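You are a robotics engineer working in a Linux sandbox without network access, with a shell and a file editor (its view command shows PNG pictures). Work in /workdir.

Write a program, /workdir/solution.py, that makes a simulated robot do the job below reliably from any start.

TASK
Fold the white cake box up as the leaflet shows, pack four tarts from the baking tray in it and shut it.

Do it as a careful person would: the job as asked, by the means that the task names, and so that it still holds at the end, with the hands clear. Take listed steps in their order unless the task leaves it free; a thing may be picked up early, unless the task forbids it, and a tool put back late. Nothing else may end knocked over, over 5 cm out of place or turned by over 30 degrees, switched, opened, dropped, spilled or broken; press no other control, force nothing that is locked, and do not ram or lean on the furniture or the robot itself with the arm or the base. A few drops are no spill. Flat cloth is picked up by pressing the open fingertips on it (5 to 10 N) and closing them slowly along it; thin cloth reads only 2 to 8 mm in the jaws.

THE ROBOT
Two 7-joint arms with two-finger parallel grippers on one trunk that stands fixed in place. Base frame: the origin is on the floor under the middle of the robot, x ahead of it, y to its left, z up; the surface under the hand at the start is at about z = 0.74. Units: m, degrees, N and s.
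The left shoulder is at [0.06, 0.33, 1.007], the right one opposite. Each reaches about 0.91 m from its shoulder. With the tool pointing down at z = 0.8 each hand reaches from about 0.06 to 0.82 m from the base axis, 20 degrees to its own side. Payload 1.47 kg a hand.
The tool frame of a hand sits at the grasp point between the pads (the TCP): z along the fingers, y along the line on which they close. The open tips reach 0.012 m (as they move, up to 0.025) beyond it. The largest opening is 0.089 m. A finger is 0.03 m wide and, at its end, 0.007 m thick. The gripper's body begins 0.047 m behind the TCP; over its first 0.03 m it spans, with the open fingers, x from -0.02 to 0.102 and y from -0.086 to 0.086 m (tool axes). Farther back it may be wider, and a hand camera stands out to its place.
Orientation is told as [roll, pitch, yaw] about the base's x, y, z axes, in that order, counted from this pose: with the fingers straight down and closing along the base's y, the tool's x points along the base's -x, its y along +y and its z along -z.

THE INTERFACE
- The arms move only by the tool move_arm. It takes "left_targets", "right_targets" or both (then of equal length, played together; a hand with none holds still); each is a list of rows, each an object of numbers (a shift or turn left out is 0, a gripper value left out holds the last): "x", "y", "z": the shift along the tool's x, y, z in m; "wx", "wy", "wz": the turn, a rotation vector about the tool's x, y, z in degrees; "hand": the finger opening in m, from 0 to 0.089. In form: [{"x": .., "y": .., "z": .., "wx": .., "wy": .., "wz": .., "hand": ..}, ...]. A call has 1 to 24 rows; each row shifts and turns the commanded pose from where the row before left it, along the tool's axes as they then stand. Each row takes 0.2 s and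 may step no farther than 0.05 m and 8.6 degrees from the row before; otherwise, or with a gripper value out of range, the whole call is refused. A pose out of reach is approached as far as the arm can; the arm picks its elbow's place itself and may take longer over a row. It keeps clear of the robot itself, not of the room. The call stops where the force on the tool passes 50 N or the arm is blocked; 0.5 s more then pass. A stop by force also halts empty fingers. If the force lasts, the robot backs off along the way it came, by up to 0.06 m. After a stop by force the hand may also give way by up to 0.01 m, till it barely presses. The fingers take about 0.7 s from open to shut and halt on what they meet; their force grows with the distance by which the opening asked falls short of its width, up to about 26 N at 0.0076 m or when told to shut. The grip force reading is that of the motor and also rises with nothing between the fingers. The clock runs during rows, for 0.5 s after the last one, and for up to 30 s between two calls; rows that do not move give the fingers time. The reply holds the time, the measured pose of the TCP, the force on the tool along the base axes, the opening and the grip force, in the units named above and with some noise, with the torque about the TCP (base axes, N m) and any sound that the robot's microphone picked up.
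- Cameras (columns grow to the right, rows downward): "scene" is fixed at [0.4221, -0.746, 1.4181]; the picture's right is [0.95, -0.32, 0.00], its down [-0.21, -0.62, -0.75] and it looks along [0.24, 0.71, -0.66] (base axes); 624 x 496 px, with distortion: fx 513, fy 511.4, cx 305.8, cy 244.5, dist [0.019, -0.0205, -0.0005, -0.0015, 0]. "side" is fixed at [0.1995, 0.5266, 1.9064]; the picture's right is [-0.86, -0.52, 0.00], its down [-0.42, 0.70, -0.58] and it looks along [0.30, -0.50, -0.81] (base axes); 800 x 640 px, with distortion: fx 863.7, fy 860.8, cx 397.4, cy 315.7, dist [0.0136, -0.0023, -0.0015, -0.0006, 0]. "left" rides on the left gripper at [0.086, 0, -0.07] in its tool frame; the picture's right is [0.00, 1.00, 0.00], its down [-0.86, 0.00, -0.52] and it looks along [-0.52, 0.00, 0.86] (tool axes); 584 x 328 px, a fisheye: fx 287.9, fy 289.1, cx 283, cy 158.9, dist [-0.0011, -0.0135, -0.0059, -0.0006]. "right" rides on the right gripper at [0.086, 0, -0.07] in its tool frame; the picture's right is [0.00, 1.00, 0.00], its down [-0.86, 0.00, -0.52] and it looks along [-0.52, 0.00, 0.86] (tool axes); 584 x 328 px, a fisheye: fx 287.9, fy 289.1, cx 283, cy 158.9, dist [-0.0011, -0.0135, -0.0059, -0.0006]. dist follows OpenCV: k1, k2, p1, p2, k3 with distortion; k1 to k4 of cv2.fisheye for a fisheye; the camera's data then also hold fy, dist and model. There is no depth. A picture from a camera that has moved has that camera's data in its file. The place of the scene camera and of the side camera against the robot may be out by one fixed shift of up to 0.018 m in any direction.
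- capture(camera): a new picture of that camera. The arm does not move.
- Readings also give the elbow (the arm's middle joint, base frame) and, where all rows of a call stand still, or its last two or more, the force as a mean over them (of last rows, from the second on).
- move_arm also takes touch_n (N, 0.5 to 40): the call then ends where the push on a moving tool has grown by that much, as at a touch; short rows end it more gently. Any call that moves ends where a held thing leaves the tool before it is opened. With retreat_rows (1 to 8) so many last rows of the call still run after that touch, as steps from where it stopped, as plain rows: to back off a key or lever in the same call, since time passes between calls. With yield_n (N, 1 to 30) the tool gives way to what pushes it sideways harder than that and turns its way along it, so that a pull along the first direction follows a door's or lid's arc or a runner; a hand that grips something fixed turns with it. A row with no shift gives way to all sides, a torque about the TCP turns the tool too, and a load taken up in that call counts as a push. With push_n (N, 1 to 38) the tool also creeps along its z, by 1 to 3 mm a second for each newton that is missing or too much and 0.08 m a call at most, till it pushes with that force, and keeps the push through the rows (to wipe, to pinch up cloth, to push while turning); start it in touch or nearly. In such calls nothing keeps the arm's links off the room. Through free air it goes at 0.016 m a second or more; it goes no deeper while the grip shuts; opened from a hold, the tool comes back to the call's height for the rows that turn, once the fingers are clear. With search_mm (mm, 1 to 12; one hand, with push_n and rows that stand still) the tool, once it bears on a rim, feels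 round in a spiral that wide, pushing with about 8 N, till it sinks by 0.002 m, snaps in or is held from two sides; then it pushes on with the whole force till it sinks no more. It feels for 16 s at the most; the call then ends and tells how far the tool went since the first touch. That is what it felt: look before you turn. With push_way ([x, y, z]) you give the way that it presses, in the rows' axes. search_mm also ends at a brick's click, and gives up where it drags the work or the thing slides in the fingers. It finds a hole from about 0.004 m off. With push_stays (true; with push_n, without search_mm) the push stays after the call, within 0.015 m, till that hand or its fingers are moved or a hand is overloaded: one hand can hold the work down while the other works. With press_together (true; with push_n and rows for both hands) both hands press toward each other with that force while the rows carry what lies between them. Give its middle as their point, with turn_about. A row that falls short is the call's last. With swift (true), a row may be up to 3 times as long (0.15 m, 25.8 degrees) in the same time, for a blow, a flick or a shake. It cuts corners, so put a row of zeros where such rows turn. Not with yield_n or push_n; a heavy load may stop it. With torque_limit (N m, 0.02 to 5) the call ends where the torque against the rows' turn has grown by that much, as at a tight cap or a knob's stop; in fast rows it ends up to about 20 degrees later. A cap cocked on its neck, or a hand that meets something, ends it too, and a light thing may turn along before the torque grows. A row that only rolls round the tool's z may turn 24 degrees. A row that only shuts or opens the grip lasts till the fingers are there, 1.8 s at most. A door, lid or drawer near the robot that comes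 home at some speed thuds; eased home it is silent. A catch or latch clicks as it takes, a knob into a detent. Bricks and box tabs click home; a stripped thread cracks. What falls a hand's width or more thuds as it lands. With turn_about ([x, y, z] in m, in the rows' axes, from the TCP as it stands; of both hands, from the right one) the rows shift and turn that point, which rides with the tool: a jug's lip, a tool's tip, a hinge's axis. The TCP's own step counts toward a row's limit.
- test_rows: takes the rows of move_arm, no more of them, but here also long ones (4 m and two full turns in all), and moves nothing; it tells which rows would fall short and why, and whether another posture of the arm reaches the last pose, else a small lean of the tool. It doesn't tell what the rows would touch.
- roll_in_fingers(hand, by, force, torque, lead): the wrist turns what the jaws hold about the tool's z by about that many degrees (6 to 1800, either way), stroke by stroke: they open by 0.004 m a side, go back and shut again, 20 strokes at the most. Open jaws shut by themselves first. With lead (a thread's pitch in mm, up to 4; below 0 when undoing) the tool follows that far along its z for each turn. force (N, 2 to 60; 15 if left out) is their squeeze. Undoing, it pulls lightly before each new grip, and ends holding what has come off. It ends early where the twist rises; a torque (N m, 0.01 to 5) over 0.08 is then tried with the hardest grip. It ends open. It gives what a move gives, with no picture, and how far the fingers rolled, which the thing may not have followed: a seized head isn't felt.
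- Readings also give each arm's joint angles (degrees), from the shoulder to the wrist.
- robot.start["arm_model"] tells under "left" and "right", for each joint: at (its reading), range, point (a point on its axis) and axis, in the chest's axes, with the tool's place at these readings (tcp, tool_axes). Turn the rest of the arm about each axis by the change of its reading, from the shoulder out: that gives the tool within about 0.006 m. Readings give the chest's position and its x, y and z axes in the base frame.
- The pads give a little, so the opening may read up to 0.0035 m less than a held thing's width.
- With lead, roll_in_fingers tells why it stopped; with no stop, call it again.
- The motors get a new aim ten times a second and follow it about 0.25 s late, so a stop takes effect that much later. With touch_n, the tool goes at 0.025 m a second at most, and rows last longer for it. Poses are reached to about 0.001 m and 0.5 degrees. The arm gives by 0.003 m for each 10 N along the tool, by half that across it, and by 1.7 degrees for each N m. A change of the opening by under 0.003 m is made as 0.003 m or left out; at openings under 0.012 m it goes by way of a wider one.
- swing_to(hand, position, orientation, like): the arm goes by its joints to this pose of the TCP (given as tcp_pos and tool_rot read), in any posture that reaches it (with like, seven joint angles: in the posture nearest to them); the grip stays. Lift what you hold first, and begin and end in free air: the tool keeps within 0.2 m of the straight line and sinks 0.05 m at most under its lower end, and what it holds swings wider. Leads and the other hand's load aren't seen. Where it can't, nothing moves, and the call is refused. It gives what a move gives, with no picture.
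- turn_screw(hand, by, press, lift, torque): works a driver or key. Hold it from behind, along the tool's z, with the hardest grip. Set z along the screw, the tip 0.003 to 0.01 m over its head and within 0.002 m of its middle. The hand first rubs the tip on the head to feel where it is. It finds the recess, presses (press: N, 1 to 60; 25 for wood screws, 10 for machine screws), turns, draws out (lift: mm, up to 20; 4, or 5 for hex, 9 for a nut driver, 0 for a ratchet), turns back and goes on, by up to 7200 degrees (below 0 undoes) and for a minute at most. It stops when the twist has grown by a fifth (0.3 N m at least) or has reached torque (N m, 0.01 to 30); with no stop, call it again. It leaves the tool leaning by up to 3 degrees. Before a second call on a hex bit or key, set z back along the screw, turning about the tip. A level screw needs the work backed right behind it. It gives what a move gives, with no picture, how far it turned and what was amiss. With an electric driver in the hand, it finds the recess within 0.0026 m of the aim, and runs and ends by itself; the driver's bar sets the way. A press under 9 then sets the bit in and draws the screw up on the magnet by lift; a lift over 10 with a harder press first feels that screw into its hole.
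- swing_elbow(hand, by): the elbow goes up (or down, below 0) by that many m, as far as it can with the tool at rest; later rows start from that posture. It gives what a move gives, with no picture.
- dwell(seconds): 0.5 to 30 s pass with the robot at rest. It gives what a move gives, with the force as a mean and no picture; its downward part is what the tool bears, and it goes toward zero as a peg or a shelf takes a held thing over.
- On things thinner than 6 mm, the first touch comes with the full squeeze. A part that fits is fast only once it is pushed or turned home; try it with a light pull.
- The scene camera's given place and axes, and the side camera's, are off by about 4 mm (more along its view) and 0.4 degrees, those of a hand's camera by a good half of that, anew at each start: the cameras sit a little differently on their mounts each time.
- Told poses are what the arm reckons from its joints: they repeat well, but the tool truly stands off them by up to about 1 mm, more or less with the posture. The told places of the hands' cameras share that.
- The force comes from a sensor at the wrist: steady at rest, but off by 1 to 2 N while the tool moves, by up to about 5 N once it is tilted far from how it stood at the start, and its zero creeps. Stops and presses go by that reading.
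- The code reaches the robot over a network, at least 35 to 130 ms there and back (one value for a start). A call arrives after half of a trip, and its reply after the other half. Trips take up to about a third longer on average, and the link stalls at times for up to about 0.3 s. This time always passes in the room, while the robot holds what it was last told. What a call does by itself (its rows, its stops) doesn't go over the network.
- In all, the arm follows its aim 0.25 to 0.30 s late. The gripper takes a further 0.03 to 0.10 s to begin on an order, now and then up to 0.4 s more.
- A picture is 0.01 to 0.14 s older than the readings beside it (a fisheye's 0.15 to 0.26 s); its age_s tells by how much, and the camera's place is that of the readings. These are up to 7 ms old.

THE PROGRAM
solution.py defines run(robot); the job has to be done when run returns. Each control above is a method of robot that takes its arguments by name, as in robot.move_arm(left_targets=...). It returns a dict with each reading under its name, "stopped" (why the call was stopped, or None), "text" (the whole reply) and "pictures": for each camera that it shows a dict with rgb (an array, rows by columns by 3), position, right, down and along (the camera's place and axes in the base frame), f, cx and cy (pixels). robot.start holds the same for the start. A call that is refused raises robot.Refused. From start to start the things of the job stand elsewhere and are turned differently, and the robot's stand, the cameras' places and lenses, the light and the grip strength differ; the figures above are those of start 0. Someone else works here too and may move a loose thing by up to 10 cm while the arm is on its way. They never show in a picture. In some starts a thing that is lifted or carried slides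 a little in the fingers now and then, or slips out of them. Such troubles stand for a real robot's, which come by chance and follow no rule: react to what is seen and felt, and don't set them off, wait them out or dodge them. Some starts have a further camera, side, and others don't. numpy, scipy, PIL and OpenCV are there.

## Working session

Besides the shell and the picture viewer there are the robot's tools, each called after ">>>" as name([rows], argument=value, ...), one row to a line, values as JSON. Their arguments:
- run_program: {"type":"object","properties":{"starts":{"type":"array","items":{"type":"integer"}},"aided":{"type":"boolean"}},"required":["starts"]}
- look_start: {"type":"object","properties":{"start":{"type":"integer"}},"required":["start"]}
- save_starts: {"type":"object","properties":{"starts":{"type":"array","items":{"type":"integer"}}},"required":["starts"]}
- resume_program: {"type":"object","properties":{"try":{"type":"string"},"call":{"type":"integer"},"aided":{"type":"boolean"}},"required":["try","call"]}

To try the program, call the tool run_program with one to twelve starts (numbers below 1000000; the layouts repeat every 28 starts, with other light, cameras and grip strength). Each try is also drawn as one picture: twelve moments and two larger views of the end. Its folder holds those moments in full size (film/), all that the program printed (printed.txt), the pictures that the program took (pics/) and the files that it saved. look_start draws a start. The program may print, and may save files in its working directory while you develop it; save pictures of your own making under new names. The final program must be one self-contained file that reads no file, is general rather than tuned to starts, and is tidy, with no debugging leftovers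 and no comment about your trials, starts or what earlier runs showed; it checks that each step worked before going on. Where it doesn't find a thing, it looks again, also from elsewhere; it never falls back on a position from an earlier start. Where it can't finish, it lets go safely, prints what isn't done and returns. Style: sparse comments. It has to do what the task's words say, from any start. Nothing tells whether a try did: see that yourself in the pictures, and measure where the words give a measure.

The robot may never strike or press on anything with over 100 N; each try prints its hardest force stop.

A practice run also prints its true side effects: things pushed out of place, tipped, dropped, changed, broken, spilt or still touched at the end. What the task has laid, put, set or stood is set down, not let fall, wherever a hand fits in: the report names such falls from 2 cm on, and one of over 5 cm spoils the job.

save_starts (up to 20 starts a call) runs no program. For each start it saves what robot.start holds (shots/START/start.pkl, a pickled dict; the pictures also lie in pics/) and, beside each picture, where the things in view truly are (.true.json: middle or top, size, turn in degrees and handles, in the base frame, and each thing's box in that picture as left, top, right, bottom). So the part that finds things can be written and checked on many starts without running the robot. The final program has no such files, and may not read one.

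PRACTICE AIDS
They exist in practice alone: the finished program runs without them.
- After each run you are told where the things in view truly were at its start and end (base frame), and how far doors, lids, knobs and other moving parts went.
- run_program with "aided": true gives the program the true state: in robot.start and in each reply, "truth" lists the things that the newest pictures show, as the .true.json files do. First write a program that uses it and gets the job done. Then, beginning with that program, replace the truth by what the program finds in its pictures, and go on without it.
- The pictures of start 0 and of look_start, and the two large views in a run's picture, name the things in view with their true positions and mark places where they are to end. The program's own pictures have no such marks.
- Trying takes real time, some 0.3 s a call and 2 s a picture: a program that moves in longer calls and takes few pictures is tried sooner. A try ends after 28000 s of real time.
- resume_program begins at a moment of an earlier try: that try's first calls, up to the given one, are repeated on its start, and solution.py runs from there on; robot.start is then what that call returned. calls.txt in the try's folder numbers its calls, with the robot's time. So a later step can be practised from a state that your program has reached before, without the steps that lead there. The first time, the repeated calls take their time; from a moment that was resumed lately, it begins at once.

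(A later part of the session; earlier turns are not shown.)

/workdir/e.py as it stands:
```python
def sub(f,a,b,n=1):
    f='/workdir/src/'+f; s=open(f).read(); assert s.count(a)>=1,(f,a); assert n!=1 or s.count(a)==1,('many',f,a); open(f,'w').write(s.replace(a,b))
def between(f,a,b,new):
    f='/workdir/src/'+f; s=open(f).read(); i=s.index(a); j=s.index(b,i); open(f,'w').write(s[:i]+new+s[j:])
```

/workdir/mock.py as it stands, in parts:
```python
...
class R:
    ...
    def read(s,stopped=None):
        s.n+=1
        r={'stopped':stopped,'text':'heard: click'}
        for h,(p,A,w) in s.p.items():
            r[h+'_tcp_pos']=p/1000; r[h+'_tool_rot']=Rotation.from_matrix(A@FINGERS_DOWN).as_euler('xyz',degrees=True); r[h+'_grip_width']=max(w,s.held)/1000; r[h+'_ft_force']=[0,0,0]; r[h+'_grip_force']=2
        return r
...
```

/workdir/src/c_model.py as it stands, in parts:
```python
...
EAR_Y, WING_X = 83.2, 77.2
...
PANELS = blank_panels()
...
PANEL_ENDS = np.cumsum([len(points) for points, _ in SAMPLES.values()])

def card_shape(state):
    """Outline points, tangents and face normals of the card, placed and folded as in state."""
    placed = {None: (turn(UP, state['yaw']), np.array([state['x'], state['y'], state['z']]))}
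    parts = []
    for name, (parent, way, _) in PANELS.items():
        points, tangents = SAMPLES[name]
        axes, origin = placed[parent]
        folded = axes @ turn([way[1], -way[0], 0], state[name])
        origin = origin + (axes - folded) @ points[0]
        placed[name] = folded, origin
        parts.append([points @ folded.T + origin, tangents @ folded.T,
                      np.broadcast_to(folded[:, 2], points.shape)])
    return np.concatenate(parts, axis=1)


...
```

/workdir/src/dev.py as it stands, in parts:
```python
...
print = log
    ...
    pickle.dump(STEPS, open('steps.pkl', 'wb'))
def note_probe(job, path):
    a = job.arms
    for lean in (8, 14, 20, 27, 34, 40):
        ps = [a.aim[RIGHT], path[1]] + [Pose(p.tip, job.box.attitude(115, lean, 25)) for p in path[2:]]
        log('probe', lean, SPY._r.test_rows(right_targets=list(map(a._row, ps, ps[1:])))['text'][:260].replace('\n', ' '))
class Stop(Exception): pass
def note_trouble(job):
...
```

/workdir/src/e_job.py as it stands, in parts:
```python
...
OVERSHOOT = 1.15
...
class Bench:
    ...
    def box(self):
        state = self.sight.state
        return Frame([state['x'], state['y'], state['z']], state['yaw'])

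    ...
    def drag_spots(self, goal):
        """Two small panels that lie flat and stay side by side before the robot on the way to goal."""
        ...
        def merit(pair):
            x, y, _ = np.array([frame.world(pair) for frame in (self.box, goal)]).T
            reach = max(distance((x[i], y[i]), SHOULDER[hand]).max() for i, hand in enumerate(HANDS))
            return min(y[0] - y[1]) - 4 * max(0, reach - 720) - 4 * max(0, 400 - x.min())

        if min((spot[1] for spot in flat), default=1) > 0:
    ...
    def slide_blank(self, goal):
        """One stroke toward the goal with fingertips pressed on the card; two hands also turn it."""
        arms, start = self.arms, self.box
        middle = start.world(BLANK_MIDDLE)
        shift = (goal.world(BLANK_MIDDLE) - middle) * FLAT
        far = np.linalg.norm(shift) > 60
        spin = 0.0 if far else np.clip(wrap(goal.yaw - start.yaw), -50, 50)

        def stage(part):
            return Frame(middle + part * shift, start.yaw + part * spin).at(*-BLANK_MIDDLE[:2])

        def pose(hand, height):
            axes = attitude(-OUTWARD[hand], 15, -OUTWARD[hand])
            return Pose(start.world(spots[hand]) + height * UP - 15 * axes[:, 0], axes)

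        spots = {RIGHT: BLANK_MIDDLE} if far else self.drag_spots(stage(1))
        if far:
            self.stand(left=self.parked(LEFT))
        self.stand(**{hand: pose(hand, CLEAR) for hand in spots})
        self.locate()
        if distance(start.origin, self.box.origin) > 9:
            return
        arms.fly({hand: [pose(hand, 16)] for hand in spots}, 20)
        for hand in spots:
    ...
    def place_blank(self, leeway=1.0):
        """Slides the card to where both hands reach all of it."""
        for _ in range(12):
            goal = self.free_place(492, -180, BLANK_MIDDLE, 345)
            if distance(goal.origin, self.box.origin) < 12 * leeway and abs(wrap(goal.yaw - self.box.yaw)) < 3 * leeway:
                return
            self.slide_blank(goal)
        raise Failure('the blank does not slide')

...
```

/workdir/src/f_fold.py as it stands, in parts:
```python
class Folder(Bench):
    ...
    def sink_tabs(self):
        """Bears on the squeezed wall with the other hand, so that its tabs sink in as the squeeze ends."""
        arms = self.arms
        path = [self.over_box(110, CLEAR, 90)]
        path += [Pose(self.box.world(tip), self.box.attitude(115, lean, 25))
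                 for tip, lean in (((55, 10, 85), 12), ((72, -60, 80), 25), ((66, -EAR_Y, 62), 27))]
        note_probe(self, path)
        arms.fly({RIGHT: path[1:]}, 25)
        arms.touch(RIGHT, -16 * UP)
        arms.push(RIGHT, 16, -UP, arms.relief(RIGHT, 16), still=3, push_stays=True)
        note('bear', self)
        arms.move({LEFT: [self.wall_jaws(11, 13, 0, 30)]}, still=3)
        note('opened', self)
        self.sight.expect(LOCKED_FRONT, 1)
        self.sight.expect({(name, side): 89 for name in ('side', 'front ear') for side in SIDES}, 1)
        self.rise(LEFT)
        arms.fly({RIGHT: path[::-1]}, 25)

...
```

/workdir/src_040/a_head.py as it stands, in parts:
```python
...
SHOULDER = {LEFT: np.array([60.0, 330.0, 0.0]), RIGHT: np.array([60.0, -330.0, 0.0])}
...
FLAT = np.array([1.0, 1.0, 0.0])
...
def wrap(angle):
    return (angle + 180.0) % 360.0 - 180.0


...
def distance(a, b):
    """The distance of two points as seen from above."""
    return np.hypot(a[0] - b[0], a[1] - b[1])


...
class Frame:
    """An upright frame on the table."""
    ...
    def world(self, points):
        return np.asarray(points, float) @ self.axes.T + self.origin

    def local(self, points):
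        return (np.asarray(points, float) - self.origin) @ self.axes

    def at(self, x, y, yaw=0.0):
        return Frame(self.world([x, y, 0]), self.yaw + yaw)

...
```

>>> resume_program(try="053_start1045", call=160, aided=true)

```text
start 1045: the program ran to its end; ended at 408 s after 105 calls; force stops 0; side effects: none; picture: runs/054_start1045/film.png
truly, at the start (base frame, m): white cake box middle [0.669, -0.264, 0.731], turned 159.0 degrees; tart middle [0.623, 0.061, 0.747], turned -179.0 degrees; white cake box inside top [0.668, -0.265, 0.733], turned 159.0 degrees; tart middle [0.553, 0.118, 0.747], turned -99.0 degrees; tart middle [0.61, 0.188, 0.747], turned -139.0 degrees; tart middle [0.68, 0.131, 0.747], turned 141.0 degrees; baking tray middle [0.617, 0.124, 0.734], turned 141.0 degrees; white cake box right side middle [0.572, -0.227, 0.731], turned to 0.0 degrees (shut 90.0, open 0.0); white cake box right back ear middle [0.535, -0.328, 0.731], turned to 0.0 degrees (shut 90.0, open 0.0); white cake box right front ear middle [0.612, -0.124, 0.731], turned to -0.0 degrees (shut 90.0, open 0.0); yellow napkin middle [0.625, 0.386, 0.746], its own corners [[0.506, 0.422, 0.734], [0.549, 0.338, 0.731], [0.689, 0.294, 0.733], [0.652, 0.446, 0.734]], 33% lying open; white cake box right lid wing middle [0.506, -0.431, 0.731], turned to 0.0 degrees (shut 90.0, open 0.0); white cake box back wall middle [0.631, -0.365, 0.731], turned to -0.0 degrees (shut 90.0, open 0.0); white cake box front wall middle [0.707, -0.162, 0.731], turned to -0.0 degrees (shut 90.0, open 0.0); white cake box wall top middle [0.716, -0.139, 0.731], turned to -0.0 degrees (shut 90.0, open 0.0); white cake box inner wall middle [0.725, -0.116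, 0.731], turned to 0.0 degrees (shut 90.0, open 0.0)
truly, at the end (base frame, m): white cake box middle [0.459, -0.111, 0.731], turned -180.0 degrees; tart middle [0.623, 0.061, 0.747], turned -179.0 degrees; white cake box inside top [0.459, -0.113, 0.733], turned -180.0 degrees; tart middle [0.553, 0.118, 0.747], turned -99.0 degrees; tart middle [0.61, 0.188, 0.747], turned -139.0 degrees; tart middle [0.68, 0.131, 0.747], turned 141.0 degrees; white cake box wall top middle [0.458, -0.028, 0.775], turned to 87.5 degrees (shut 90.0, open 0.0); white cake box inner wall middle [0.458, -0.031, 0.754], turned to 91.5 degrees (shut 90.0, open 0.0); white cake box front wall middle [0.458, -0.024, 0.753], turned to 89.3 degrees (shut 90.0, open 0.0); white cake box left front ear middle [0.513, -0.027, 0.753], turned to 89.5 degrees (shut 90.0, open 0.0); white cake box lid flap middle [0.461, -0.383, 0.845], turned to 51.6 degrees (shut 90.0, open 0.0); white cake box left side middle [0.541, -0.11, 0.753], turned to 89.0 degrees (shut 90.0, open 0.0); white cake box right side middle [0.377, -0.112, 0.753], turned to 89.0 degrees (shut 90.0, open 0.0); white cake box left back ear middle [0.517, -0.195, 0.753], turned to 86.5 degrees (shut 90.0, open 0.0); white cake box right back ear middle [0.402, -0.196, 0.753], turned to 87.2 degrees (shut 90.0, open 0.0); white cake box lid middle [0.46, -0.308, 0.79], turned to -0.4 degrees (shut 90.0, open 0.0)
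truly, parts that move: white cake box right side turns from 90 (shut) to 0 (open) degrees: 0 at the start, 0 to 136.7 on the way, 89 at the end; white cake box right back ear turns from 90 (shut) to 0 (open) degrees: 0 at the start, -4.4 to 171.3 on the way, 87.2 at the end; white cake box right front ear turns from 90 (shut) to 0 (open) degrees: -0 at the start, -4.4 to 144.2 on the way, 89.5 at the end; white cake box right lid wing turns from 90 (shut) to 0 (open) degrees: 0 at the start, -0.1 to 99.4 on the way, 48.8 at the end; white cake box back wall turns from 90 (shut) to 0 (open) degrees: -0 at the start, -1.8 to 70 on the way, 28 at the end; white cake box front wall turns from 90 (shut) to 0 (open) degrees: -0 at the start, -0 to 90.6 on the way, 89.3 at the end; white cake box wall top turns from 90 (shut) to 0 (open) degrees: -0 at the start, -0.1 to 98.7 on the way, 87.5 at the end; white cake box inner wall turns from 90 (shut) to 0 (open) degrees: 0 at the start, 0 to 109.4 on the way, 91.5 at the end
```

```bash
cd /workdir && ./L 054
```

```text
#### 054_start1045 04:47:01 calls 265
== 161 245s roll the front wall over and lock it
164   fit q0.98 (490,-191,179) err(1.0,0.3,0.3,-0.1) fw~43/42 rs~70/69 rfe~75 rbe~90/88 ls~68/67 lfe~75/74 lbe~90/87
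167 pin L(0,-187,105)F(-0,-0,-1) R(-2,88,40)F(0,0,6)w90.5 box(1,0,-0) fw=36 lbe=86 lfe=75 ls=82 rbe=88 rs=85 
169   fit q0.96 (490,-191,179) err(0.8,0.5,-0.7,-0.1) fw~37/36 rs~86/85 ls~83/82
171 roll L(0,-121,79)F(0,-1,-0) R(-1,88,31)F(1,1,7)w91.2 box(1,0,-0) fw=69 iw=2 lfe=89 ls=91 rfe=89 rs=92 wt=3 
172 roll L(-1,-60,66)F(-1,-2,3) box(1,0,-0) fw=91 iw=13 wt=44 
173 roll L(-1,-51,23)F(-2,2,4) box(1,0,-0) fw=88 iw=36 wt=98 
175 off L(-0,-126,119)F(-0,-0,-0)w66.0 box(1,0,-0) fw=50 iw=16 wt=50 
177   fit q0.85 (489,-191,179) err(0.4,0.0,-0.7,-0.2) fw~50/50 wt~41/50 iw~27/16 rs~93/92 ls~92/92 lfe~75/88
179 pinch L(-35,-77,56)F(0,-1,-1)w66.0 box(0,0,-0) fw=67 
180 pinch L(-35,-65,59)F(-0,-3,0)w66.5 box(-1,1,-0) fw=86 
181 pinch L(-34,-74,50)F(-0,-2,0)w37.9 box(0,3,-0) lbe=90 rbe=91 wt=53 
182 pinch L(-34,-71,43)F(0,-1,1)w37.6 box(0,3,-0) iw=20 wt=72 
183 pinch L(-35,-70,35)F(0,-1,2)w37.6 box(-1,3,-0) iw=26 wt=88 
184 pinch L(-36,-70,23)F(-0,-0,4)w30.7 box(-1,3,-0) fw=90 iw=34 wt=98 
186 freed R(-2,88,78)F(0,0,1)w88.8 box(0,3,-0) lbe=87 rbe=88 
187 pinch L(-36,-76,14)F(0,-1,7)w25.6 box(-1,2,-0) iw=55 
188 pinch box(-1,-0,-0) iw=61 rs=90 wt=95 
189 pinch L(-36,-79,14)F(-2,-0,3)w18.0 box(0,1,-0) fw=88 iw=81 ls=88 wt=84 
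   ! 190 stopped in row 2 (left hand): the held thing left the tool
191 pinch L(-35,-82,14)F(-0,-0,-0)w12.0 box(1,0,-0) iw=105 rs=88 wt=70 
192 pinch box(0,-1,-0,2) 
193 shut box(1,1,-0) iw=109 
probe 8 right hand would fall short: row 2, 3 (row 2: the arm would meet the other arm; short by 0.006 m and 0.0 degrees; no clear posture reaches the last pose from here; it does with the tool turned by [6.0, -14.0, 0.0] degrees about the base axes)
probe 14 right hand would fall short: row 3 (row 3: the arm would meet the other arm; short by 0.013 m and 0.0 degrees; no clear posture reaches the last pose from here; it does with the tool turned by [6.0, -14.0, 0.0] degrees about the base axes)
probe 20 every row is in reach
probe 27 every row is in reach
probe 34 every row is in reach
probe 40 every row is in reach
196 bear R(65,-84,49)F(1,2,16) box(1,1,-0) wt=72 
   ! 197 heard: click, click
197 opened box(1,1,-0) fw=90 iw=95 wt=84 
203   fit q0.97 (489,-193,179) err(0.5,0.3,0.3,-0.3) fw~90/89 wt~86/85 iw~93/94 rs~90/89 rfe~89/90 ls~89/89 lfe~89/90
206 press L(-0,-82,45)F(3,-2,30) R(-0,108,78)F(0,0,0) box(1,0,-0) iw=90 lfe=90 wt=89 
211   fit q0.98 (483,-187,180) err(-0.2,0.3,0.3,-0.1)
211 locked L(-7,-76,110)F(-0,-0,-1) R(-5,115,109)F(0,0,0) box(-0,0,-0)  2
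== 211 317s fold up the back wall
215   fit q0.99 (483,-186,180) err(0.0,1.4,0.3,0.2)
217 grip L(85,-415,260)F(-0,-1,-1) R(0,-84,14)F(1,0,0)w9.6 box(0,1,0) 
225   fit q0.90 (459,-111,180) err(0.2,1.0,-0.7,-0.3) bw~27/28
== 225 344s fold the wings and the flap
228   fit q0.92 (459,-111,180) err(-0.1,0.7,-0.7,-0.3)
232 hold L(-1,-35,8)F(0,1,19) R(-60,199,220)F(1,0,0) box(-0,1,-0) bw=28 
234   fit q0.93 (459,-112,180) err(0.4,0.4,-0.7,-0.3)
238 grip R(101,236,81)F(1,2,3)w2.9 box(0,0,-0) 
239 bent R(73,225,102)F(3,3,3)w3.2 box(0,0,-0) lf=-14 rlw=99 
244 grip R(-102,236,81)F(2,2,3)w2.9 box(0,0,-0) lf=1 
245 bent R(-73,225,102)F(3,2,2)w3.2 box(0,0,-0) llw=99 lf=-3 
250 grip R(-1,277,103)F(-2,1,2)w2.9 box(0,0,-0) lf=0 
251 bent R(-0,261,107)F(1,1,1)w2.9 box(0,0,-0) lf=105 rlw=49 
259   fit q0.84 (459,-110,180) err(-0.1,0.8,-0.7,-0.4) lf~40/52 rlw~41 llw~45
== 259 408s crease the wings
```

```bash
cd /workdir && python3 - <<'E'
from e import *
sub('f_fold.py',"        note_probe(self, path)\n","")
sub('f_fold.py',"((72, -60, 80), 25), ((66, -EAR_Y, 62), 27))","((72, -60, 80), 27), ((66, -EAR_Y, 62), 29))")
between('dev.py',"def note_probe","class Stop","")
E
./L 052_start55 | head -24; sed -n 28,36p runs/053_start55/calls.txt | cut -c1-400; ls runs/053_start55/pics | head -20; cat runs/053_start55/printed.txt | head; ./M @053_start55 $(ls runs/053_start55/pics | grep scene | sed -n '1,2p' | sed 's/\..*//' | uniq) $(ls runs/053_start55/pics | grep 'scene.png' | sed -n '2p' | sed 's/\..*//')
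```

```text
#### 052_start55 04:47:13 calls 348
== 1 1s find the blank
7   fit q0.98 (672,-151,143) err(-1.3,-1.6,-3.6,0.1)
== 9 13s lay the blank ready
15   fit q0.97 (673,-154,143) err(1.2,-3.1,-3.0,0.1)
17 touch L(449,-142,263)F(0,0,0) R(11,48,7)F(-0,0,1) box(1,-3,0)  735.7
19 slid R(111,185,6)F(-2,-3,8) box(80,104,0)  [-143.  -41.    0.] 0
23   fit q0.86 (545,-194,143) err(1.1,-3.6,-0.2,-0.2)
26   fit q0.87 (547,-192,143) err(2.0,-1.6,-0.2,-0.2)
29 touch L(-8,-145,7)F(0,-0,0) R(-83,202,7)F(-0,0,1) box(2,-2,-0)  735.7
31 slid L(152,-82,7)F(-3,-3,10) R(-143,113,4)F(1,3,5) box(59,21,32)  [-16.   1.   0.] 37
35   fit q1.00 (485,-177,176) err(0.3,-2.5,-0.1,0.4)
38   fit q0.99 (485,-176,175) err(0.5,-2.3,-0.1,0.5)
41 touch L(-1,-143,7)F(-0,-0,0) R(1,295,7)F(-0,0,1) box(1,-2,1)  735.9
43 slid L(2,-141,6)F(-3,-1,8) R(-32,297,6)F(4,-0,7) box(-7,-1,4)  [12. -4.  0.] 4
47   fit q1.00 (492,-179,179) err(0.7,-3.3,-0.3,0.1)
53   fit q0.99 (490,-178,179) err(-0.9,-1.7,-0.4,-0.0)
== 53 85s fold up the first side
56   fit q0.99 (490,-177,179) err(-1.0,-1.4,-0.3,0.1)
60 hold L(-46,-0,7)F(-3,2,30) R(101,23,78)F(-0,-0,0) box(-1,-0,0) 
62   fit q0.98 (491,-178,179) err(-0.4,-0.6,-0.3,0.0)
64 table R(91,22,4)F(0,-0,0)w80.0 box(-0,-1,0) 
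65 edge R(82,23,2)F(13,-2,5)w83.2 box(-0,-1,0) 
69 lift R(63,25,37)F(10,3,5)w82.4 box(-1,-1,1) rs=53 
28 47.1 s move_arm
29 49.4 s move_arm
30 51.8 s move_arm
31 53.5 s move_arm
32 58.9 s move_arm
33 59.0 s capture
34 60.8 s move_arm
35 62.6 s move_arm
36 64.3 s move_arm
000_left.json
000_left.png
000_right.json
000_right.png
000_scene.json
000_scene.png
000_side.json
000_side.png
008_left.json
008_left.png
009_right.json
009_right.png
012_left.json
012_left.png
019_left.json
019_left.png
020_right.json
020_right.png
029_left.json
029_left.png
```

View /workdir/v/m.png

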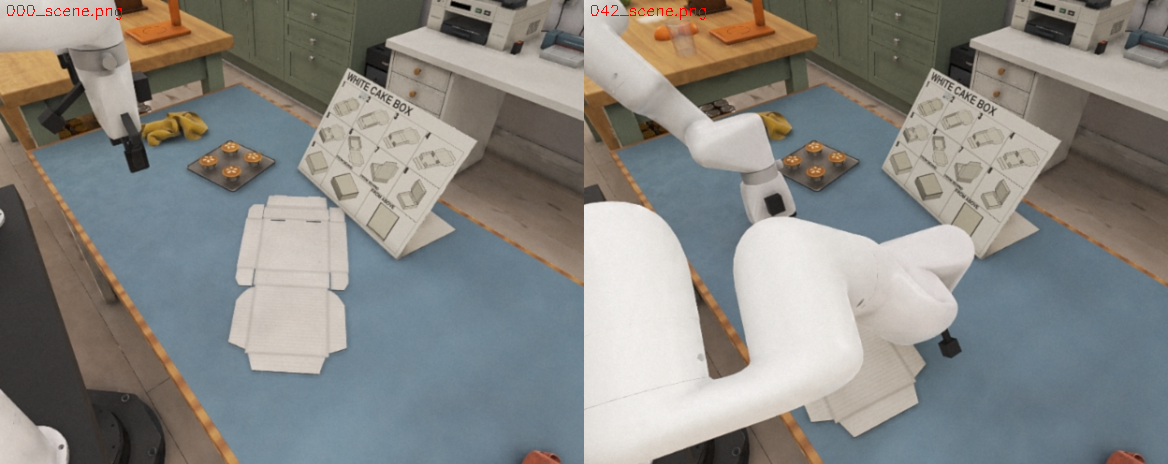

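```bash
cd /workdir && grep -h ' slid ' runs/04[01]*/log.txt runs/05[23]*/log.txt | awk '$NF>9 || $NF<-9' | grep -v 'box(1,' | cut -c1-120 | head -50; cat > t2.py <<'E'
import glob
for f in sorted(glob.glob('/workdir/src/[a-z]_*.py')): exec(compile(open(f).read(),f,'exec'))
st=dict.fromkeys([*PANELS,'x','y','z','yaw'],0.0)
middles=[p.mean(axis=0) for p in np.split(card_shape(st)[0],PANEL_ENDS[:-1])]
parents=[p for p,_,_ in PANELS.values()]
flat={n:m*FLAT for n,m in zip(PANELS,middles) if n not in parents}
print({n:m.round()[:2].tolist() for n,m in flat.items()})
def on(p): return any(cv2.pointPolygonTest(np.float32(o),tuple(p[:2]),True)>-4 for _,_,o in PANELS.values())
for pen in (0,120):
  for off in ((0,0),(40,-40)):
    print('pen',pen,off)
    for yaw in range(0,360,15):
        mid=np.array([492+off[0],-242+off[1],0.]); spin=np.clip(wrap(180-yaw),-40,40)
        a=Frame(mid,yaw).at(0,-62); b=Frame([492,-242,0],yaw+spin*1.15).at(0,-62)
        def parts(pair):
            P=[flat[n] for n in pair]
            x,y,_=np.array([f.world(P) for f in (a,b)]).T
            reach=max(distance((x[i],y[i]),SHOULDER[h]).max() for i,h in enumerate(HANDS))
            offs=sum(not on(p+0.3*(p-b.local(a.world(p)))) for p in P)
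            return min(y[0]-y[1]),reach,x.min(),offs
        def merit(pair):
            s,r,x,o=parts(pair); return s-20*max(0,r-715)-4*max(0,400-x)-pen*o
        best=max(permutations(flat,2),key=merit); print('  ',yaw,best,np.round(parts(best)))
E
python3 t2.py | cut -c1-330
```

```text
31 slid L(52,-138,7)F(-4,-1,9) R(-45,290,6)F(4,0,8) box(17,-1,11)  [-8.  2.  0.] 12
32 slid L(122,-103,7)F(-4,-2,10) R(-136,137,6)F(2,3,8) box(45,10,25)  [-13.  -0.   0.] 28
32 slid L(140,-82,6)F(-3,-3,9) R(-151,118,5)F(1,2,6) box(44,22,32)  [-12.  -7.   0.] 36
31 slid L(0,164,6)F(4,-0,9) R(-94,14,6)F(-2,4,9) box(33,13,42)  [-6. -5.  0.] 50
44 slid L(189,59,4)F(1,-5,8) R(-76,0,6)F(-2,3,7) box(53,-7,39)  [-2.  2.  0.] 50
57 slid L(194,84,4)F(2,-5,8) R(-160,93,6)F(-0,4,8) box(27,-7,32)  [-21. -14.   0.] 47
69 slid L(93,-102,7)F(-3,-4,8) R(-29,320,6)F(2,0,7) box(42,30,13)  [-38. -22.   0.] 15
31 slid L(5,184,6)F(3,-1,8) R(-80,16,6)F(-2,2,8) box(42,23,43)  [-12.   1.   0.] 50
44 slid L(171,-58,6)F(-3,-3,9) R(-160,73,4)F(0,7,11) box(73,41,35)  [-5.  1.  0.] 46
56 slid L(-6,-145,6)F(1,0,10) R(-96,283,7)F(4,1,9) box(-25,-4,9)  [44. -2.  0.] 11
31 slid L(146,-78,6)F(-2,-2,9) R(-151,111,4)F(0,2,4) box(54,24,32)  [-11.  -1.   0.] 38
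31 slid L(-56,-135,6)F(3,-1,8) R(85,278,6)F(-4,-0,7) box(-7,-0,-16)  [-9.  2.  0.] -17
31 slid L(82,-130,6)F(-3,-2,9) R(-82,275,6)F(3,1,7) box(22,0,18)  [-4.  2.  0.] 20
32 slid L(-31,-140,6)F(4,0,9) R(60,287,7)F(-4,1,8) box(-1,-1,-10)  [-11.  -1.   0.] -11
32 slid L(-55,-132,6)F(3,1,8) R(93,279,6)F(-4,1,8) box(-8,1,-16)  [-12.   1.   0.] -17
31 slid L(45,-141,6)F(-4,-1,8) R(-37,290,7)F(4,-0,10) box(14,-1,8)  [-7.  1.  0.] 10
31 slid L(103,-127,6)F(-3,-2,9) R(-88,268,6)F(3,2,7) box(32,-1,21)  [-10.   7.   0.] 23
31 slid L(95,-119,7)F(-2,-2,8) R(-84,280,6)F(3,2,7) box(28,8,20)  [-12.  -2.   0.] 22
31 slid L(-4,167,7)F(4,0,9) R(-97,16,6)F(-2,3,9) box(30,14,43)  [-10.  -6.   0.] 50
44 slid L(190,61,4)F(1,-5,8) R(-74,2,6)F(-1,3,10) box(54,-14,34)  [-3.  4.  0.] 50
57 slid L(194,102,4)F(1,-4,8) R(-159,92,6)F(1,3,8) box(31,-4,34)  [-28. -16.   0.] 50
69 slid L(105,-95,7)F(-3,-2,8) R(-39,319,7)F(3,-1,8) box(46,32,15)  [-42. -23.   0.] 17
32 slid L(77,-130,7)F(-3,-2,9) R(-75,281,6)F(4,2,9) box(21,1,16)  [-6.  1.  0.] 18
31 slid L(152,-82,7)F(-3,-3,10) R(-143,113,4)F(1,3,5) box(59,21,32)  [-16.   1.   0.] 37
32 slid L(-33,-138,6)F(3,-0,7) R(60,289,6)F(-4,0,8) box(-3,0,-10)  [-9.  0.  0.] -11
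32 slid L(91,-128,6)F(-3,-2,9) R(-85,274,6)F(3,2,8) box(26,1,19)  [-7.  3.  0.] 21
32 slid L(95,-121,6)F(-3,-2,8) R(-89,277,6)F(4,1,9) box(27,6,20)  [-9. -2.  0.] 22
32 slid L(-4,167,6)F(3,-1,7) R(-97,17,6)F(-1,3,8) box(30,14,41)  [-11.  -6.   0.] 50
45 slid L(104,-100,7)F(-2,-2,8) R(-90,99,6)F(1,4,10) box(4,0,3)  [-4.  4.  0.] 50
57 slid L(92,-105,7)F(-1,-2,8) R(-90,101,6)F(2,4,10) box(2,-1,1)  [-4.  4.  0.] 50
69 slid L(89,-106,7)F(-2,-2,8) R(-89,105,6)F(2,4,12) box(2,1,0)  [-4.  4.  0.] 50
152 slid R(-88,105,6)F(1,4,10) box(0,-1,0)  [-5.  4.  0.] 50
172 slid L(192,60,4)F(-0,-5,8) R(-74,2,6)F(-2,3,9) box(55,-9,35)  [-5.  4.  0.] 50
185 slid L(167,-33,6)F(-2,-3,8) R(-159,109,4)F(1,6,10) box(63,59,37)  [-22. -17.   0.] 45
{'inner': [-0.0, -158.0], 'flap': [0.0, 309.0], ('front ear', 1): [102.0, -110.0], ('back ear', 1): [102.0, 107.0], ('wing', 1): [92.0, 211.0], ('front ear', -1): [-102.0, -110.0], ('back ear', -1): [-102.0, 107.0], ('wing', -1): [-92.0, 211.0]}
pen 0 (0, 0)
   0 (('wing', -1), ('front ear', 1)) [322. 623. 400.   0.]
   15 (('wing', 1), ('front ear', -1)) [326. 629. 406.   0.]
   30 (('back ear', 1), ('front ear', -1)) [251. 693. 473.   0.]
   45 (('back ear', 1), ('front ear', -1)) [201. 665. 445.   0.]
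   60 (('back ear', 1), ('back ear', -1)) [177. 640. 402.   0.]
   75 (('back ear', 1), ('back ear', -1)) [175. 621. 401.   0.]
   90 (('back ear', 1), ('back ear', -1)) [142. 626. 387.   0.]
   105 (('front ear', 1), ('back ear', -1)) [254. 715. 475.   1.]
   120 (('front ear', 1), ('wing', -1)) [329. 662. 409.   2.]
   135 (('front ear', 1), ('wing', -1)) [318. 612. 387.   2.]
   150 ('inner', ('wing', -1)) [361. 663. 475.   1.]
   165 ('inner', 'flap') [451. 607. 428.   0.]
   180 ('inner', 'flap') [467. 557. 492.   0.]
   195 ('inner', 'flap') [451. 564. 435.   0.]
   210 (('front ear', -1), 'flap') [410. 683. 473.   1.]
   225 (('front ear', -1), 'flap') [369. 671. 443.   2.]
   240 (('front ear', -1), ('wing', 1)) [329. 620. 394.   2.]
   255 (('front ear', -1), ('wing', 1)) [271. 574. 352.   2.]
   270 (('front ear', -1), ('back ear', 1)) [205. 539. 320.   1.]
   285 (('back ear', -1), ('back ear', 1)) [175. 729. 478.   0.]
   300 (('back ear', -1), ('back ear', 1)) [177. 700. 480.   0.]
   315 (('back ear', -1), ('back ear', 1)) [145. 671. 452.   0.]
   330 (('wing', -1), ('back ear', 1)) [187. 712. 487.   0.]
   345 (('wing', -1), ('front ear', 1)) [326. 666. 391.   0.]
pen 0 (40, -40)
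   0 (('wing', -1), ('front ear', 1)) [322. 623. 439.   0.]
   15 (('wing', 1), ('front ear', -1)) [326. 685. 406.   0.]
   30 (('wing', 1), ('front ear', -1)) [267. 647. 369.   0.]
   45 (('back ear', 1), ('front ear', -1)) [201. 721. 445.   1.]
   60 (('back ear', 1), ('back ear', -1)) [177. 696. 420.   1.]
   75 (('back ear', 1), ('back ear', -1)) [175. 677. 401.   1.]
   90 (('back ear', 1), ('wing', -1)) [194. 665. 383.   2.]
   105 (('back ear', 1), ('wing', -1)) [185. 661. 381.   1.]
   120 (('front ear', 1), ('wing', -1)) [329. 718. 434.   2.]
   135 (('front ear', 1), ('wing', -1)) [318. 668. 387.   2.]
   150 ('inner', 'flap') [405. 719. 409.   0.]
   165 ('inner', 'flap') [451. 663. 468.   0.]
   180 ('inner', 'flap') [467. 613. 492.   0.]
   195 ('inner', 'flap') [451. 576. 475.   0.]
   210 (('front ear', -1), 'flap') [410. 683. 473.   0.]
   225 (('front ear', -1), 'flap') [369. 671. 483.   1.]
   240 (('front ear', -1), ('wing', 1)) [329. 620. 434.   2.]
   255 (('front ear', -1), ('wing', 1)) [271. 598. 392.   2.]
   270 (('front ear', -1), ('back ear', 1)) [205. 591. 360.   1.]
   285 (('front ear', -1), ('back ear', 1)) [141. 624. 339.   1.]
   300 (('back ear', -1), ('back ear', 1)) [177. 700. 507.   0.]
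   315 (('back ear', -1), ('back ear', 1)) [145. 671. 492.   0.]
   330 (('wing', -1), ('back ear', 1)) [187. 712. 527.   0.]
   345 (('wing', -1), ('front ear', 1)) [326. 666. 391.   0.]
pen 120 (0, 0)
   0 (('wing', -1), ('front ear', 1)) [322. 623. 400.   0.]
   15 (('wing', 1), ('front ear', -1)) [326. 629. 406.   0.]
   30 (('back ear', 1), ('front ear', -1)) [251. 693. 473.   0.]
   45 (('back ear', 1), ('front ear', -1)) [201. 665. 445.   0.]
   60 (('back ear', 1), ('back ear', -1)) [177. 640. 402.   0.]
   75 (('back ear', 1), ('back ear', -1)) [175. 621. 401.   0.]
   90 (('back ear', 1), ('back ear', -1)) [142. 626. 387.   0.]
   105 (('front ear', 1), ('back ear', -1)) [254. 715. 475.   1.]
   120 (('front ear', 1), ('back ear', -1)) [261. 662. 434.   1.]
   135 ('inner', ('back ear', -1)) [260. 720. 488.   0.]
   150 ('inner', 'flap') [405. 663. 369.   0.]
   165 ('inner', 'flap') [451. 607. 428.   0.]
   180 ('inner', 'flap') [467. 557. 492.   0.]
   195 ('inner', 'flap') [451. 564. 435.   0.]
   210 ('inner', 'flap') [405. 571. 382.   0.]
   225 (('front ear', -1), 'flap') [369. 671. 443.   2.]
   240 (('front ear', -1), ('back ear', 1)) [261. 620. 394.   1.]
   255 (('front ear', -1), ('back ear', 1)) [254. 574. 352.   1.]
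   270 (('front ear', -1), ('back ear', 1)) [205. 539. 320.   1.]
   285 (('back ear', -1), ('back ear', 1)) [175. 729. 478.   0.]
   300 (('back ear', -1), ('back ear', 1)) [177. 700. 480.   0.]
   315 (('back ear', -1), ('back ear', 1)) [145. 671. 452.   0.]
   330 (('wing', -1), ('back ear', 1)) [187. 712. 487.   0.]
   345 (('wing', -1), ('front ear', 1)) [326. 666. 391.   0.]
pen 120 (40, -40)
   0 (('wing', -1), ('front ear', 1)) [322. 623. 439.   0.]
   15 (('wing', 1), ('front ear', -1)) [326. 685. 406.   0.]
   30 (('wing', 1), ('front ear', -1)) [267. 647. 369.   0.]
   45 (('wing', 1), ('back ear', -1)) [193. 617. 341.   0.]
   60 (('back ear', 1), ('back ear', -1)) [177. 696. 420.   1.]
   75 (('back ear', 1), ('back ear', -1)) [175. 677. 401.   1.]
   90 (('back ear', 1), ('back ear', -1)) [142. 665. 387.   1.]
   105 (('back ear', 1), ('back ear', -1)) [ 99. 661. 381.   0.]
   120 (('front ear', 1), ('back ear', -1)) [261. 718. 434.   1.]
   135 (('front ear', 1), 'flap') [369. 668. 357.   1.]
   150 ('inner', 'flap') [405. 719. 409.   0.]
   165 ('inner', 'flap') [451. 663. 468.   0.]
   180 ('inner', 'flap') [467. 613. 492.   0.]
   195 ('inner', 'flap') [451. 576. 475.   0.]
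   210 (('front ear', -1), 'flap') [410. 683. 473.   0.]
   225 (('front ear', -1), 'flap') [369. 671. 483.   1.]
   240 (('front ear', -1), 'flap') [298. 690. 434.   1.]
   255 (('front ear', -1), ('back ear', 1)) [254. 574. 392.   1.]
   270 (('front ear', -1), ('back ear', 1)) [205. 591. 360.   1.]
   285 (('back ear', -1), ('back ear', 1)) [175. 729. 478.   0.]
   300 (('back ear', -1), ('back ear', 1)) [177. 700. 507.   0.]
   315 (('back ear', -1), ('back ear', 1)) [145. 671. 492.   0.]
   330 (('wing', -1), ('back ear', 1)) [187. 712. 527.   0.]
   345 (('wing', -1), ('front ear', 1)) [326. 666. 391.   0.]
```

```bash
cd /workdir && python3 - <<'E'
from e import *
sub('c_model.py',"def card_shape(state):",'''def on_blank(point):
    return any(cv2.pointPolygonTest(np.float32(outline), tuple(point[:2]), True) > -4
               for _, _, outline in PANELS.values())


def card_shape(state):''')
sub('e_job.py',"""            return min(y[0] - y[1]) - 4 * max(0, reach - 720) - 4 * max(0, 400 - x.min())
""","""            slipped = [spot + 0.3 * (spot - goal.local(self.box.world(spot))) for spot in pair]
            return (min(y[0] - y[1]) - 20 * max(0, reach - 715) - 4 * max(0, 400 - x.min())
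                    + 110 * sum(map(on_blank, slipped)))
""")
sub('e_job.py',"-50, 50)\n","-40, 40)\n")
sub('e_job.py',"self.drag_spots(stage(1))","self.drag_spots(stage(OVERSHOOT))")
sub('e_job.py',"""        for _ in range(12):
            goal = self.free""","""        for _ in range(14):
            goal = self.free""")
E
for y in 10 52 98 143 200 260; do python3 mock.py $y | grep 'lay the'; done; ./mk trouble=4
```

```text
lay the blank ready  gap (89, 'slide_blank') wrist [639, 627] near [442, 392] low 2 t 122 57
lay the blank ready  gap (87, 'slide_blank') wrist [639, 629] near [442, 396] low 2 t 103 48
lay the blank ready  gap (83, 'slide_blank') wrist [685, 567] near [442, 407] low 2 t 72 33
lay the blank ready  gap (116, 'calibrate') wrist [666, 582] near [442, 413] low 2 t 56 25
lay the blank ready  gap (116, 'calibrate') wrist [639, 627] near [442, 404] low 2 t 56 26
lay the blank ready  gap (116, 'calibrate') wrist [669, 663] near [431, 376] low 2 t 78 35
```

>>> run_program(starts=[49,55,33,40,28,50,1073,6,7,8,12,13], aided=true)

```text
start 49: the program ran to its end; ended at 708 s after 456 calls; force stops 0; side effects: none; picture: runs/055_start49/film.png
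truly, at the start (base frame, m): white cake box middle [0.653, -0.21, 0.737], turned 52.0 degrees; tart middle [0.705, 0.224, 0.752], turned 169.0 degrees; white cake box inside top [0.651, -0.209, 0.738], turned 52.0 degrees; tart middle [0.687, 0.136, 0.752], turned -151.0 degrees; tart middle [0.599, 0.153, 0.752], turned -71.0 degrees; tart middle [0.616, 0.242, 0.752], turned -111.0 degrees; white cake box left lid wing middle [0.426, -0.152, 0.737], turned to 0.0 degrees (shut 90.0, open 0.0); baking tray middle [0.652, 0.189, 0.739], turned 169.0 degrees; white cake box left back ear middle [0.505, -0.225, 0.737], turned to 0.0 degrees (shut 90.0, open 0.0); white cake box lid middle [0.486, -0.08, 0.737], turned to 0.0 degrees (shut 90.0, open 0.0); white cake box back wall middle [0.568, -0.143, 0.737], turned to -0.0 degrees (shut 90.0, open 0.0); white cake box lid flap middle [0.409, -0.019, 0.737], turned to 0.0 degrees (shut 90.0, open 0.0); white cake box right lid wing middle [0.542, -0.004, 0.737], turned to 0.0 degrees (shut 90.0, open 0.0); white cake box left side middle [0.589, -0.291, 0.737], turned to 0.0 degrees (shut 90.0, open 0.0); yellow napkin middle [0.662, 0.437, 0.751], its own corners [[0.544, 0.478, 0.739], [0.584, 0.392, 0.736], [0.722, 0.343, 0.738], [0.691, 0.496, 0.74]], 33% lying open; white cake box right back ear middle [0.632, -0.063, 0.737], turned to 0.0 degrees (shut 90.0, open 0.0)
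truly, at the end (base frame, m): white cake box middle [0.458, -0.104, 0.737], turned 180.0 degrees; white cake box inside top [0.458, -0.106, 0.738], turned 180.0 degrees; tart middle [0.492, -0.139, 0.751], turned -152.0 degrees; tart middle [0.425, -0.071, 0.751], turned -110.0 degrees; tart middle [0.491, -0.075, 0.751], turned 170.0 degrees; white cake box wall top middle [0.458, -0.021, 0.78], turned to 88.5 degrees (shut 90.0, open 0.0); white cake box lid middle [0.458, -0.112, 0.779], turned to 93.3 degrees (shut 90.0, open 0.0); white cake box lid flap middle [0.458, -0.029, 0.761], turned to 86.2 degrees (shut 90.0, open 0.0); white cake box back wall middle [0.457, -0.192, 0.758], turned to 87.1 degrees (shut 90.0, open 0.0); white cake box front wall middle [0.458, -0.018, 0.758], turned to 89.3 degrees (shut 90.0, open 0.0); white cake box inner wall middle [0.458, -0.025, 0.759], turned to 90.5 degrees (shut 90.0, open 0.0); white cake box right back ear middle [0.4, -0.187, 0.758], turned to 89.3 degrees (shut 90.0, open 0.0); white cake box right front ear middle [0.404, -0.021, 0.759], turned to 89.5 degrees (shut 90.0, open 0.0); white cake box left front ear middle [0.513, -0.021, 0.759], turned to 89.5 degrees (shut 90.0, open 0.0); white cake box left back ear middle [0.515, -0.188, 0.758], turned to 89.3 degrees (shut 90.0, open 0.0); white cake box right lid wing middle [0.381, -0.108, 0.763], turned to 91.2 degrees (shut 90.0, open 0.0)
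truly, parts that move: white cake box left lid wing turns from 90 (shut) to 0 (open) degrees: 0 at the start, 0 to 172 on the way, 90.9 at the end; white cake box left back ear turns from 90 (shut) to 0 (open) degrees: 0 at the start, -0.4 to 168.3 on the way, 89.3 at the end; white cake box lid turns from 90 (shut) to 0 (open) degrees: 0 at the start, -0.9 to 93.3 on the way, 93.3 at the end; white cake box back wall turns from 90 (shut) to 0 (open) degrees: -0 at the start, -2 to 90.6 on the way, 87.1 at the end; white cake box lid flap turns from 90 (shut) to 0 (open) degrees: 0 at the start, -13.7 to 108.9 on the way, 86.2 at the end; white cake box right lid wing turns from 90 (shut) to 0 (open) degrees: 0 at the start, 0 to 172 on the way, 91.2 at the end; white cake box left side turns from 90 (shut) to 0 (open) degrees: 0 at the start, 0 to 134.3 on the way, 89 at the end; white cake box right back ear turns from 90 (shut) to 0 (open) degrees: 0 at the start, -6.1 to 171.8 on the way, 89.3 at the end

start 55: the program ran to its end; ended at 702 s after 439 calls; force stops 0; side effects: none; picture: runs/055_start55/film.png
truly, at the start (base frame, m): white cake box middle [0.674, -0.151, 0.737], turned 143.0 degrees; tart middle [0.734, 0.278, 0.752], turned -171.0 degrees; white cake box inside top [0.673, -0.152, 0.739], turned 143.0 degrees; tart middle [0.648, 0.249, 0.752], turned -131.0 degrees; tart middle [0.763, 0.193, 0.752], turned 109.0 degrees; tart middle [0.678, 0.163, 0.752], turned 149.0 degrees; white cake box right back ear middle [0.527, -0.175, 0.737], turned to 0.0 degrees (shut 90.0, open 0.0); white cake box right side middle [0.592, -0.089, 0.737], turned to 0.0 degrees (shut 90.0, open 0.0); white cake box right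 lid wing middle [0.47, -0.265, 0.737], turned to 0.0 degrees (shut 90.0, open 0.0); white cake box back wall middle [0.609, -0.237, 0.737], turned to -0.0 degrees (shut 90.0, open 0.0); white cake box right front ear middle [0.658, -0.001, 0.737], turned to -0.0 degrees (shut 90.0, open 0.0); white cake box lid middle [0.546, -0.319, 0.737], turned to 0.0 degrees (shut 90.0, open 0.0)
truly, at the end (base frame, m): white cake box middle [0.457, -0.104, 0.737], turned -180.0 degrees; tart middle [0.424, -0.14, 0.751], turned 148.0 degrees; white cake box inside top [0.457, -0.106, 0.739], turned -180.0 degrees; tart middle [0.49, -0.14, 0.751], turned -135.0 degrees; tart middle [0.425, -0.072, 0.751], turned 171.0 degrees; tart middle [0.489, -0.073, 0.751], turned -165.0 degrees; white cake box wall top middle [0.457, -0.02, 0.78], turned to 87.3 degrees (shut 90.0, open 0.0); white cake box lid middle [0.457, -0.111, 0.78], turned to 93.0 degrees (shut 90.0, open 0.0); white cake box lid flap middle [0.457, -0.029, 0.763], turned to 86.4 degrees (shut 90.0, open 0.0); white cake box back wall middle [0.457, -0.192, 0.759], turned to 87.0 degrees (shut 90.0, open 0.0); white cake box front wall middle [0.457, -0.017, 0.759], turned to 89.3 degrees (shut 90.0, open 0.0); white cake box inner wall middle [0.457, -0.024, 0.759], turned to 91.7 degrees (shut 90.0, open 0.0); white cake box left back ear middle [0.514, -0.187, 0.759], turned to 89.3 degrees (shut 90.0, open 0.0); white cake box right back ear middle [0.399, -0.187, 0.759], turned to 89.3 degrees (shut 90.0, open 0.0); white cake box left front ear middle [0.512, -0.02, 0.759], turned to 89.5 degrees (shut 90.0, open 0.0); white cake box right front ear middle [0.402, -0.021, 0.759], turned to 89.5 degrees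 (shut 90.0, open 0.0)
truly, parts that move: white cake box right back ear turns from 90 (shut) to 0 (open) degrees: 0 at the start, -4.4 to 171.6 on the way, 89.3 at the end; white cake box right side turns from 90 (shut) to 0 (open) degrees: 0 at the start, 0 to 136.6 on the way, 89 at the end; white cake box right lid wing turns from 90 (shut) to 0 (open) degrees: 0 at the start, 0 to 171.9 on the way, 90.9 at the end; white cake box back wall turns from 90 (shut) to 0 (open) degrees: -0 at the start, -1.9 to 90.6 on the way, 87 at the end; white cake box right front ear turns from 90 (shut) to 0 (open) degrees: -0 at the start, -4.4 to 146.5 on the way, 89.5 at the end; white cake box lid turns from 90 (shut) to 0 (open) degrees: 0 at the start, -0.9 to 93 on the way, 93 at the end; white cake box lid flap turns from 90 (shut) to 0 (open) degrees: 0 at the start, -8.8 to 110.2 on the way, 86.4 at the end; white cake box left lid wing turns from 90 (shut) to 0 (open) degrees: 0 at the start, -0.1 to 172 on the way, 91.6 at the end

start 33: the program ran to its end; ended at 1099 s after 751 calls; force stops 0; side effects: none; picture: runs/055_start33/film.png
truly, at the start (base frame, m): white cake box middle [0.655, -0.297, 0.739], turned -173.0 degrees; tart middle [0.76, 0.067, 0.755], turned 63.0 degrees; white cake box inside top [0.655, -0.299, 0.741], turned -173.0 degrees; tart middle [0.685, 0.019, 0.755], turned 23.0 degrees; tart middle [0.712, 0.143, 0.755], turned -17.0 degrees; tart middle [0.636, 0.094, 0.755], turned -57.0 degrees; white cake box right front ear middle [0.539, -0.201, 0.739], turned to -0.0 degrees (shut 90.0, open 0.0); white cake box right side middle [0.552, -0.31, 0.739], turned to 0.0 degrees (shut 90.0, open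 0.0); white cake box wall top middle [0.638, -0.165, 0.739], turned to -0.0 degrees (shut 90.0, open 0.0); white cake box inner wall middle [0.635, -0.141, 0.739], turned to 0.0 degrees (shut 90.0, open 0.0); white cake box front wall middle [0.641, -0.19, 0.739], turned to -0.0 degrees (shut 90.0, open 0.0); baking tray middle [0.698, 0.081, 0.742], turned -57.0 degrees; yellow napkin middle [0.715, 0.337, 0.754], its own corners [[0.603, 0.39, 0.742], [0.632, 0.301, 0.739], [0.764, 0.236, 0.741], [0.751, 0.392, 0.742]], 33% lying open; white cake box right back ear middle [0.566, -0.417, 0.739], turned to 0.0 degrees (shut 90.0, open 0.0); white cake box left front ear middle [0.743, -0.175, 0.739], turned to -0.0 degrees (shut 90.0, open 0.0)
truly, at the end (base frame, m): white cake box middle [0.456, -0.108, 0.739], turned 180.0 degrees; tart middle [0.421, -0.142, 0.754], turned -58.0 degrees; white cake box inside top [0.456, -0.11, 0.741], turned 180.0 degrees; tart middle [0.488, -0.143, 0.754], turned 82.0 degrees; tart middle [0.423, -0.076, 0.754], turned -17.0 degrees; tart middle [0.76, 0.067, 0.755], turned 63.0 degrees; yellow napkin middle [0.715, 0.337, 0.754], its own corners [[0.603, 0.39, 0.742], [0.632, 0.301, 0.739], [0.764, 0.236, 0.741], [0.751, 0.392, 0.742]], 33% lying open; white cake box lid flap middle [0.454, -0.388, 0.839], turned to 51.5 degrees (shut 90.0, open 0.0); white cake box left lid wing middle [0.531, -0.305, 0.806], turned to 91.5 degrees (shut 90.0, open 0.0); white cake box lid middle [0.455, -0.309, 0.79], turned to -0.9 degrees (shut 90.0, open 0.0); white cake box right lid wing middle [0.378, -0.305, 0.806], turned to 91.0 degrees (shut 90.0, open 0.0); white cake box left back ear middle [0.513, -0.193, 0.761], turned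 to 86.8 degrees (shut 90.0, open 0.0); white cake box back wall middle [0.455, -0.215, 0.748], turned to 24.3 degrees (shut 90.0, open 0.0); white cake box right back ear middle [0.398, -0.192, 0.761], turned to 87.8 degrees (shut 90.0, open 0.0); white cake box left side middle [0.537, -0.109, 0.761], turned to 89.0 degrees (shut 90.0, open 0.0); baking tray middle [0.698, 0.081, 0.742], turned -57.0 degrees
truly, parts that move: white cake box right front ear turns from 90 (shut) to 0 (open) degrees: -0 at the start, -5.8 to 145.6 on the way, 89.5 at the end; white cake box right side turns from 90 (shut) to 0 (open) degrees: 0 at the start, 0 to 137.4 on the way, 89 at the end; white cake box wall top turns from 90 (shut) to 0 (open) degrees: -0 at the start, -0 to 99 on the way, 87.8 at the end; white cake box inner wall turns from 90 (shut) to 0 (open) degrees: 0 at the start, 0 to 108.7 on the way, 91.3 at the end; white cake box front wall turns from 90 (shut) to 0 (open) degrees: -0 at the start, -0 to 90.6 on the way, 89.3 at the end; white cake box right back ear turns from 90 (shut) to 0 (open) degrees: 0 at the start, -5.7 to 171.2 on the way, 87.8 at the end; white cake box left front ear turns from 90 (shut) to 0 (open) degrees: -0 at the start, -0.5 to 144.7 on the way, 89.5 at the end; white cake box back wall turns from 90 (shut) to 0 (open) degrees: -0 at the start, -2 to 69.8 on the way, 24.3 at the end

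start 40: the program ran to its end; ended at 704 s after 415 calls; force stops 0; side effects: none; picture: runs/055_start40/film.png
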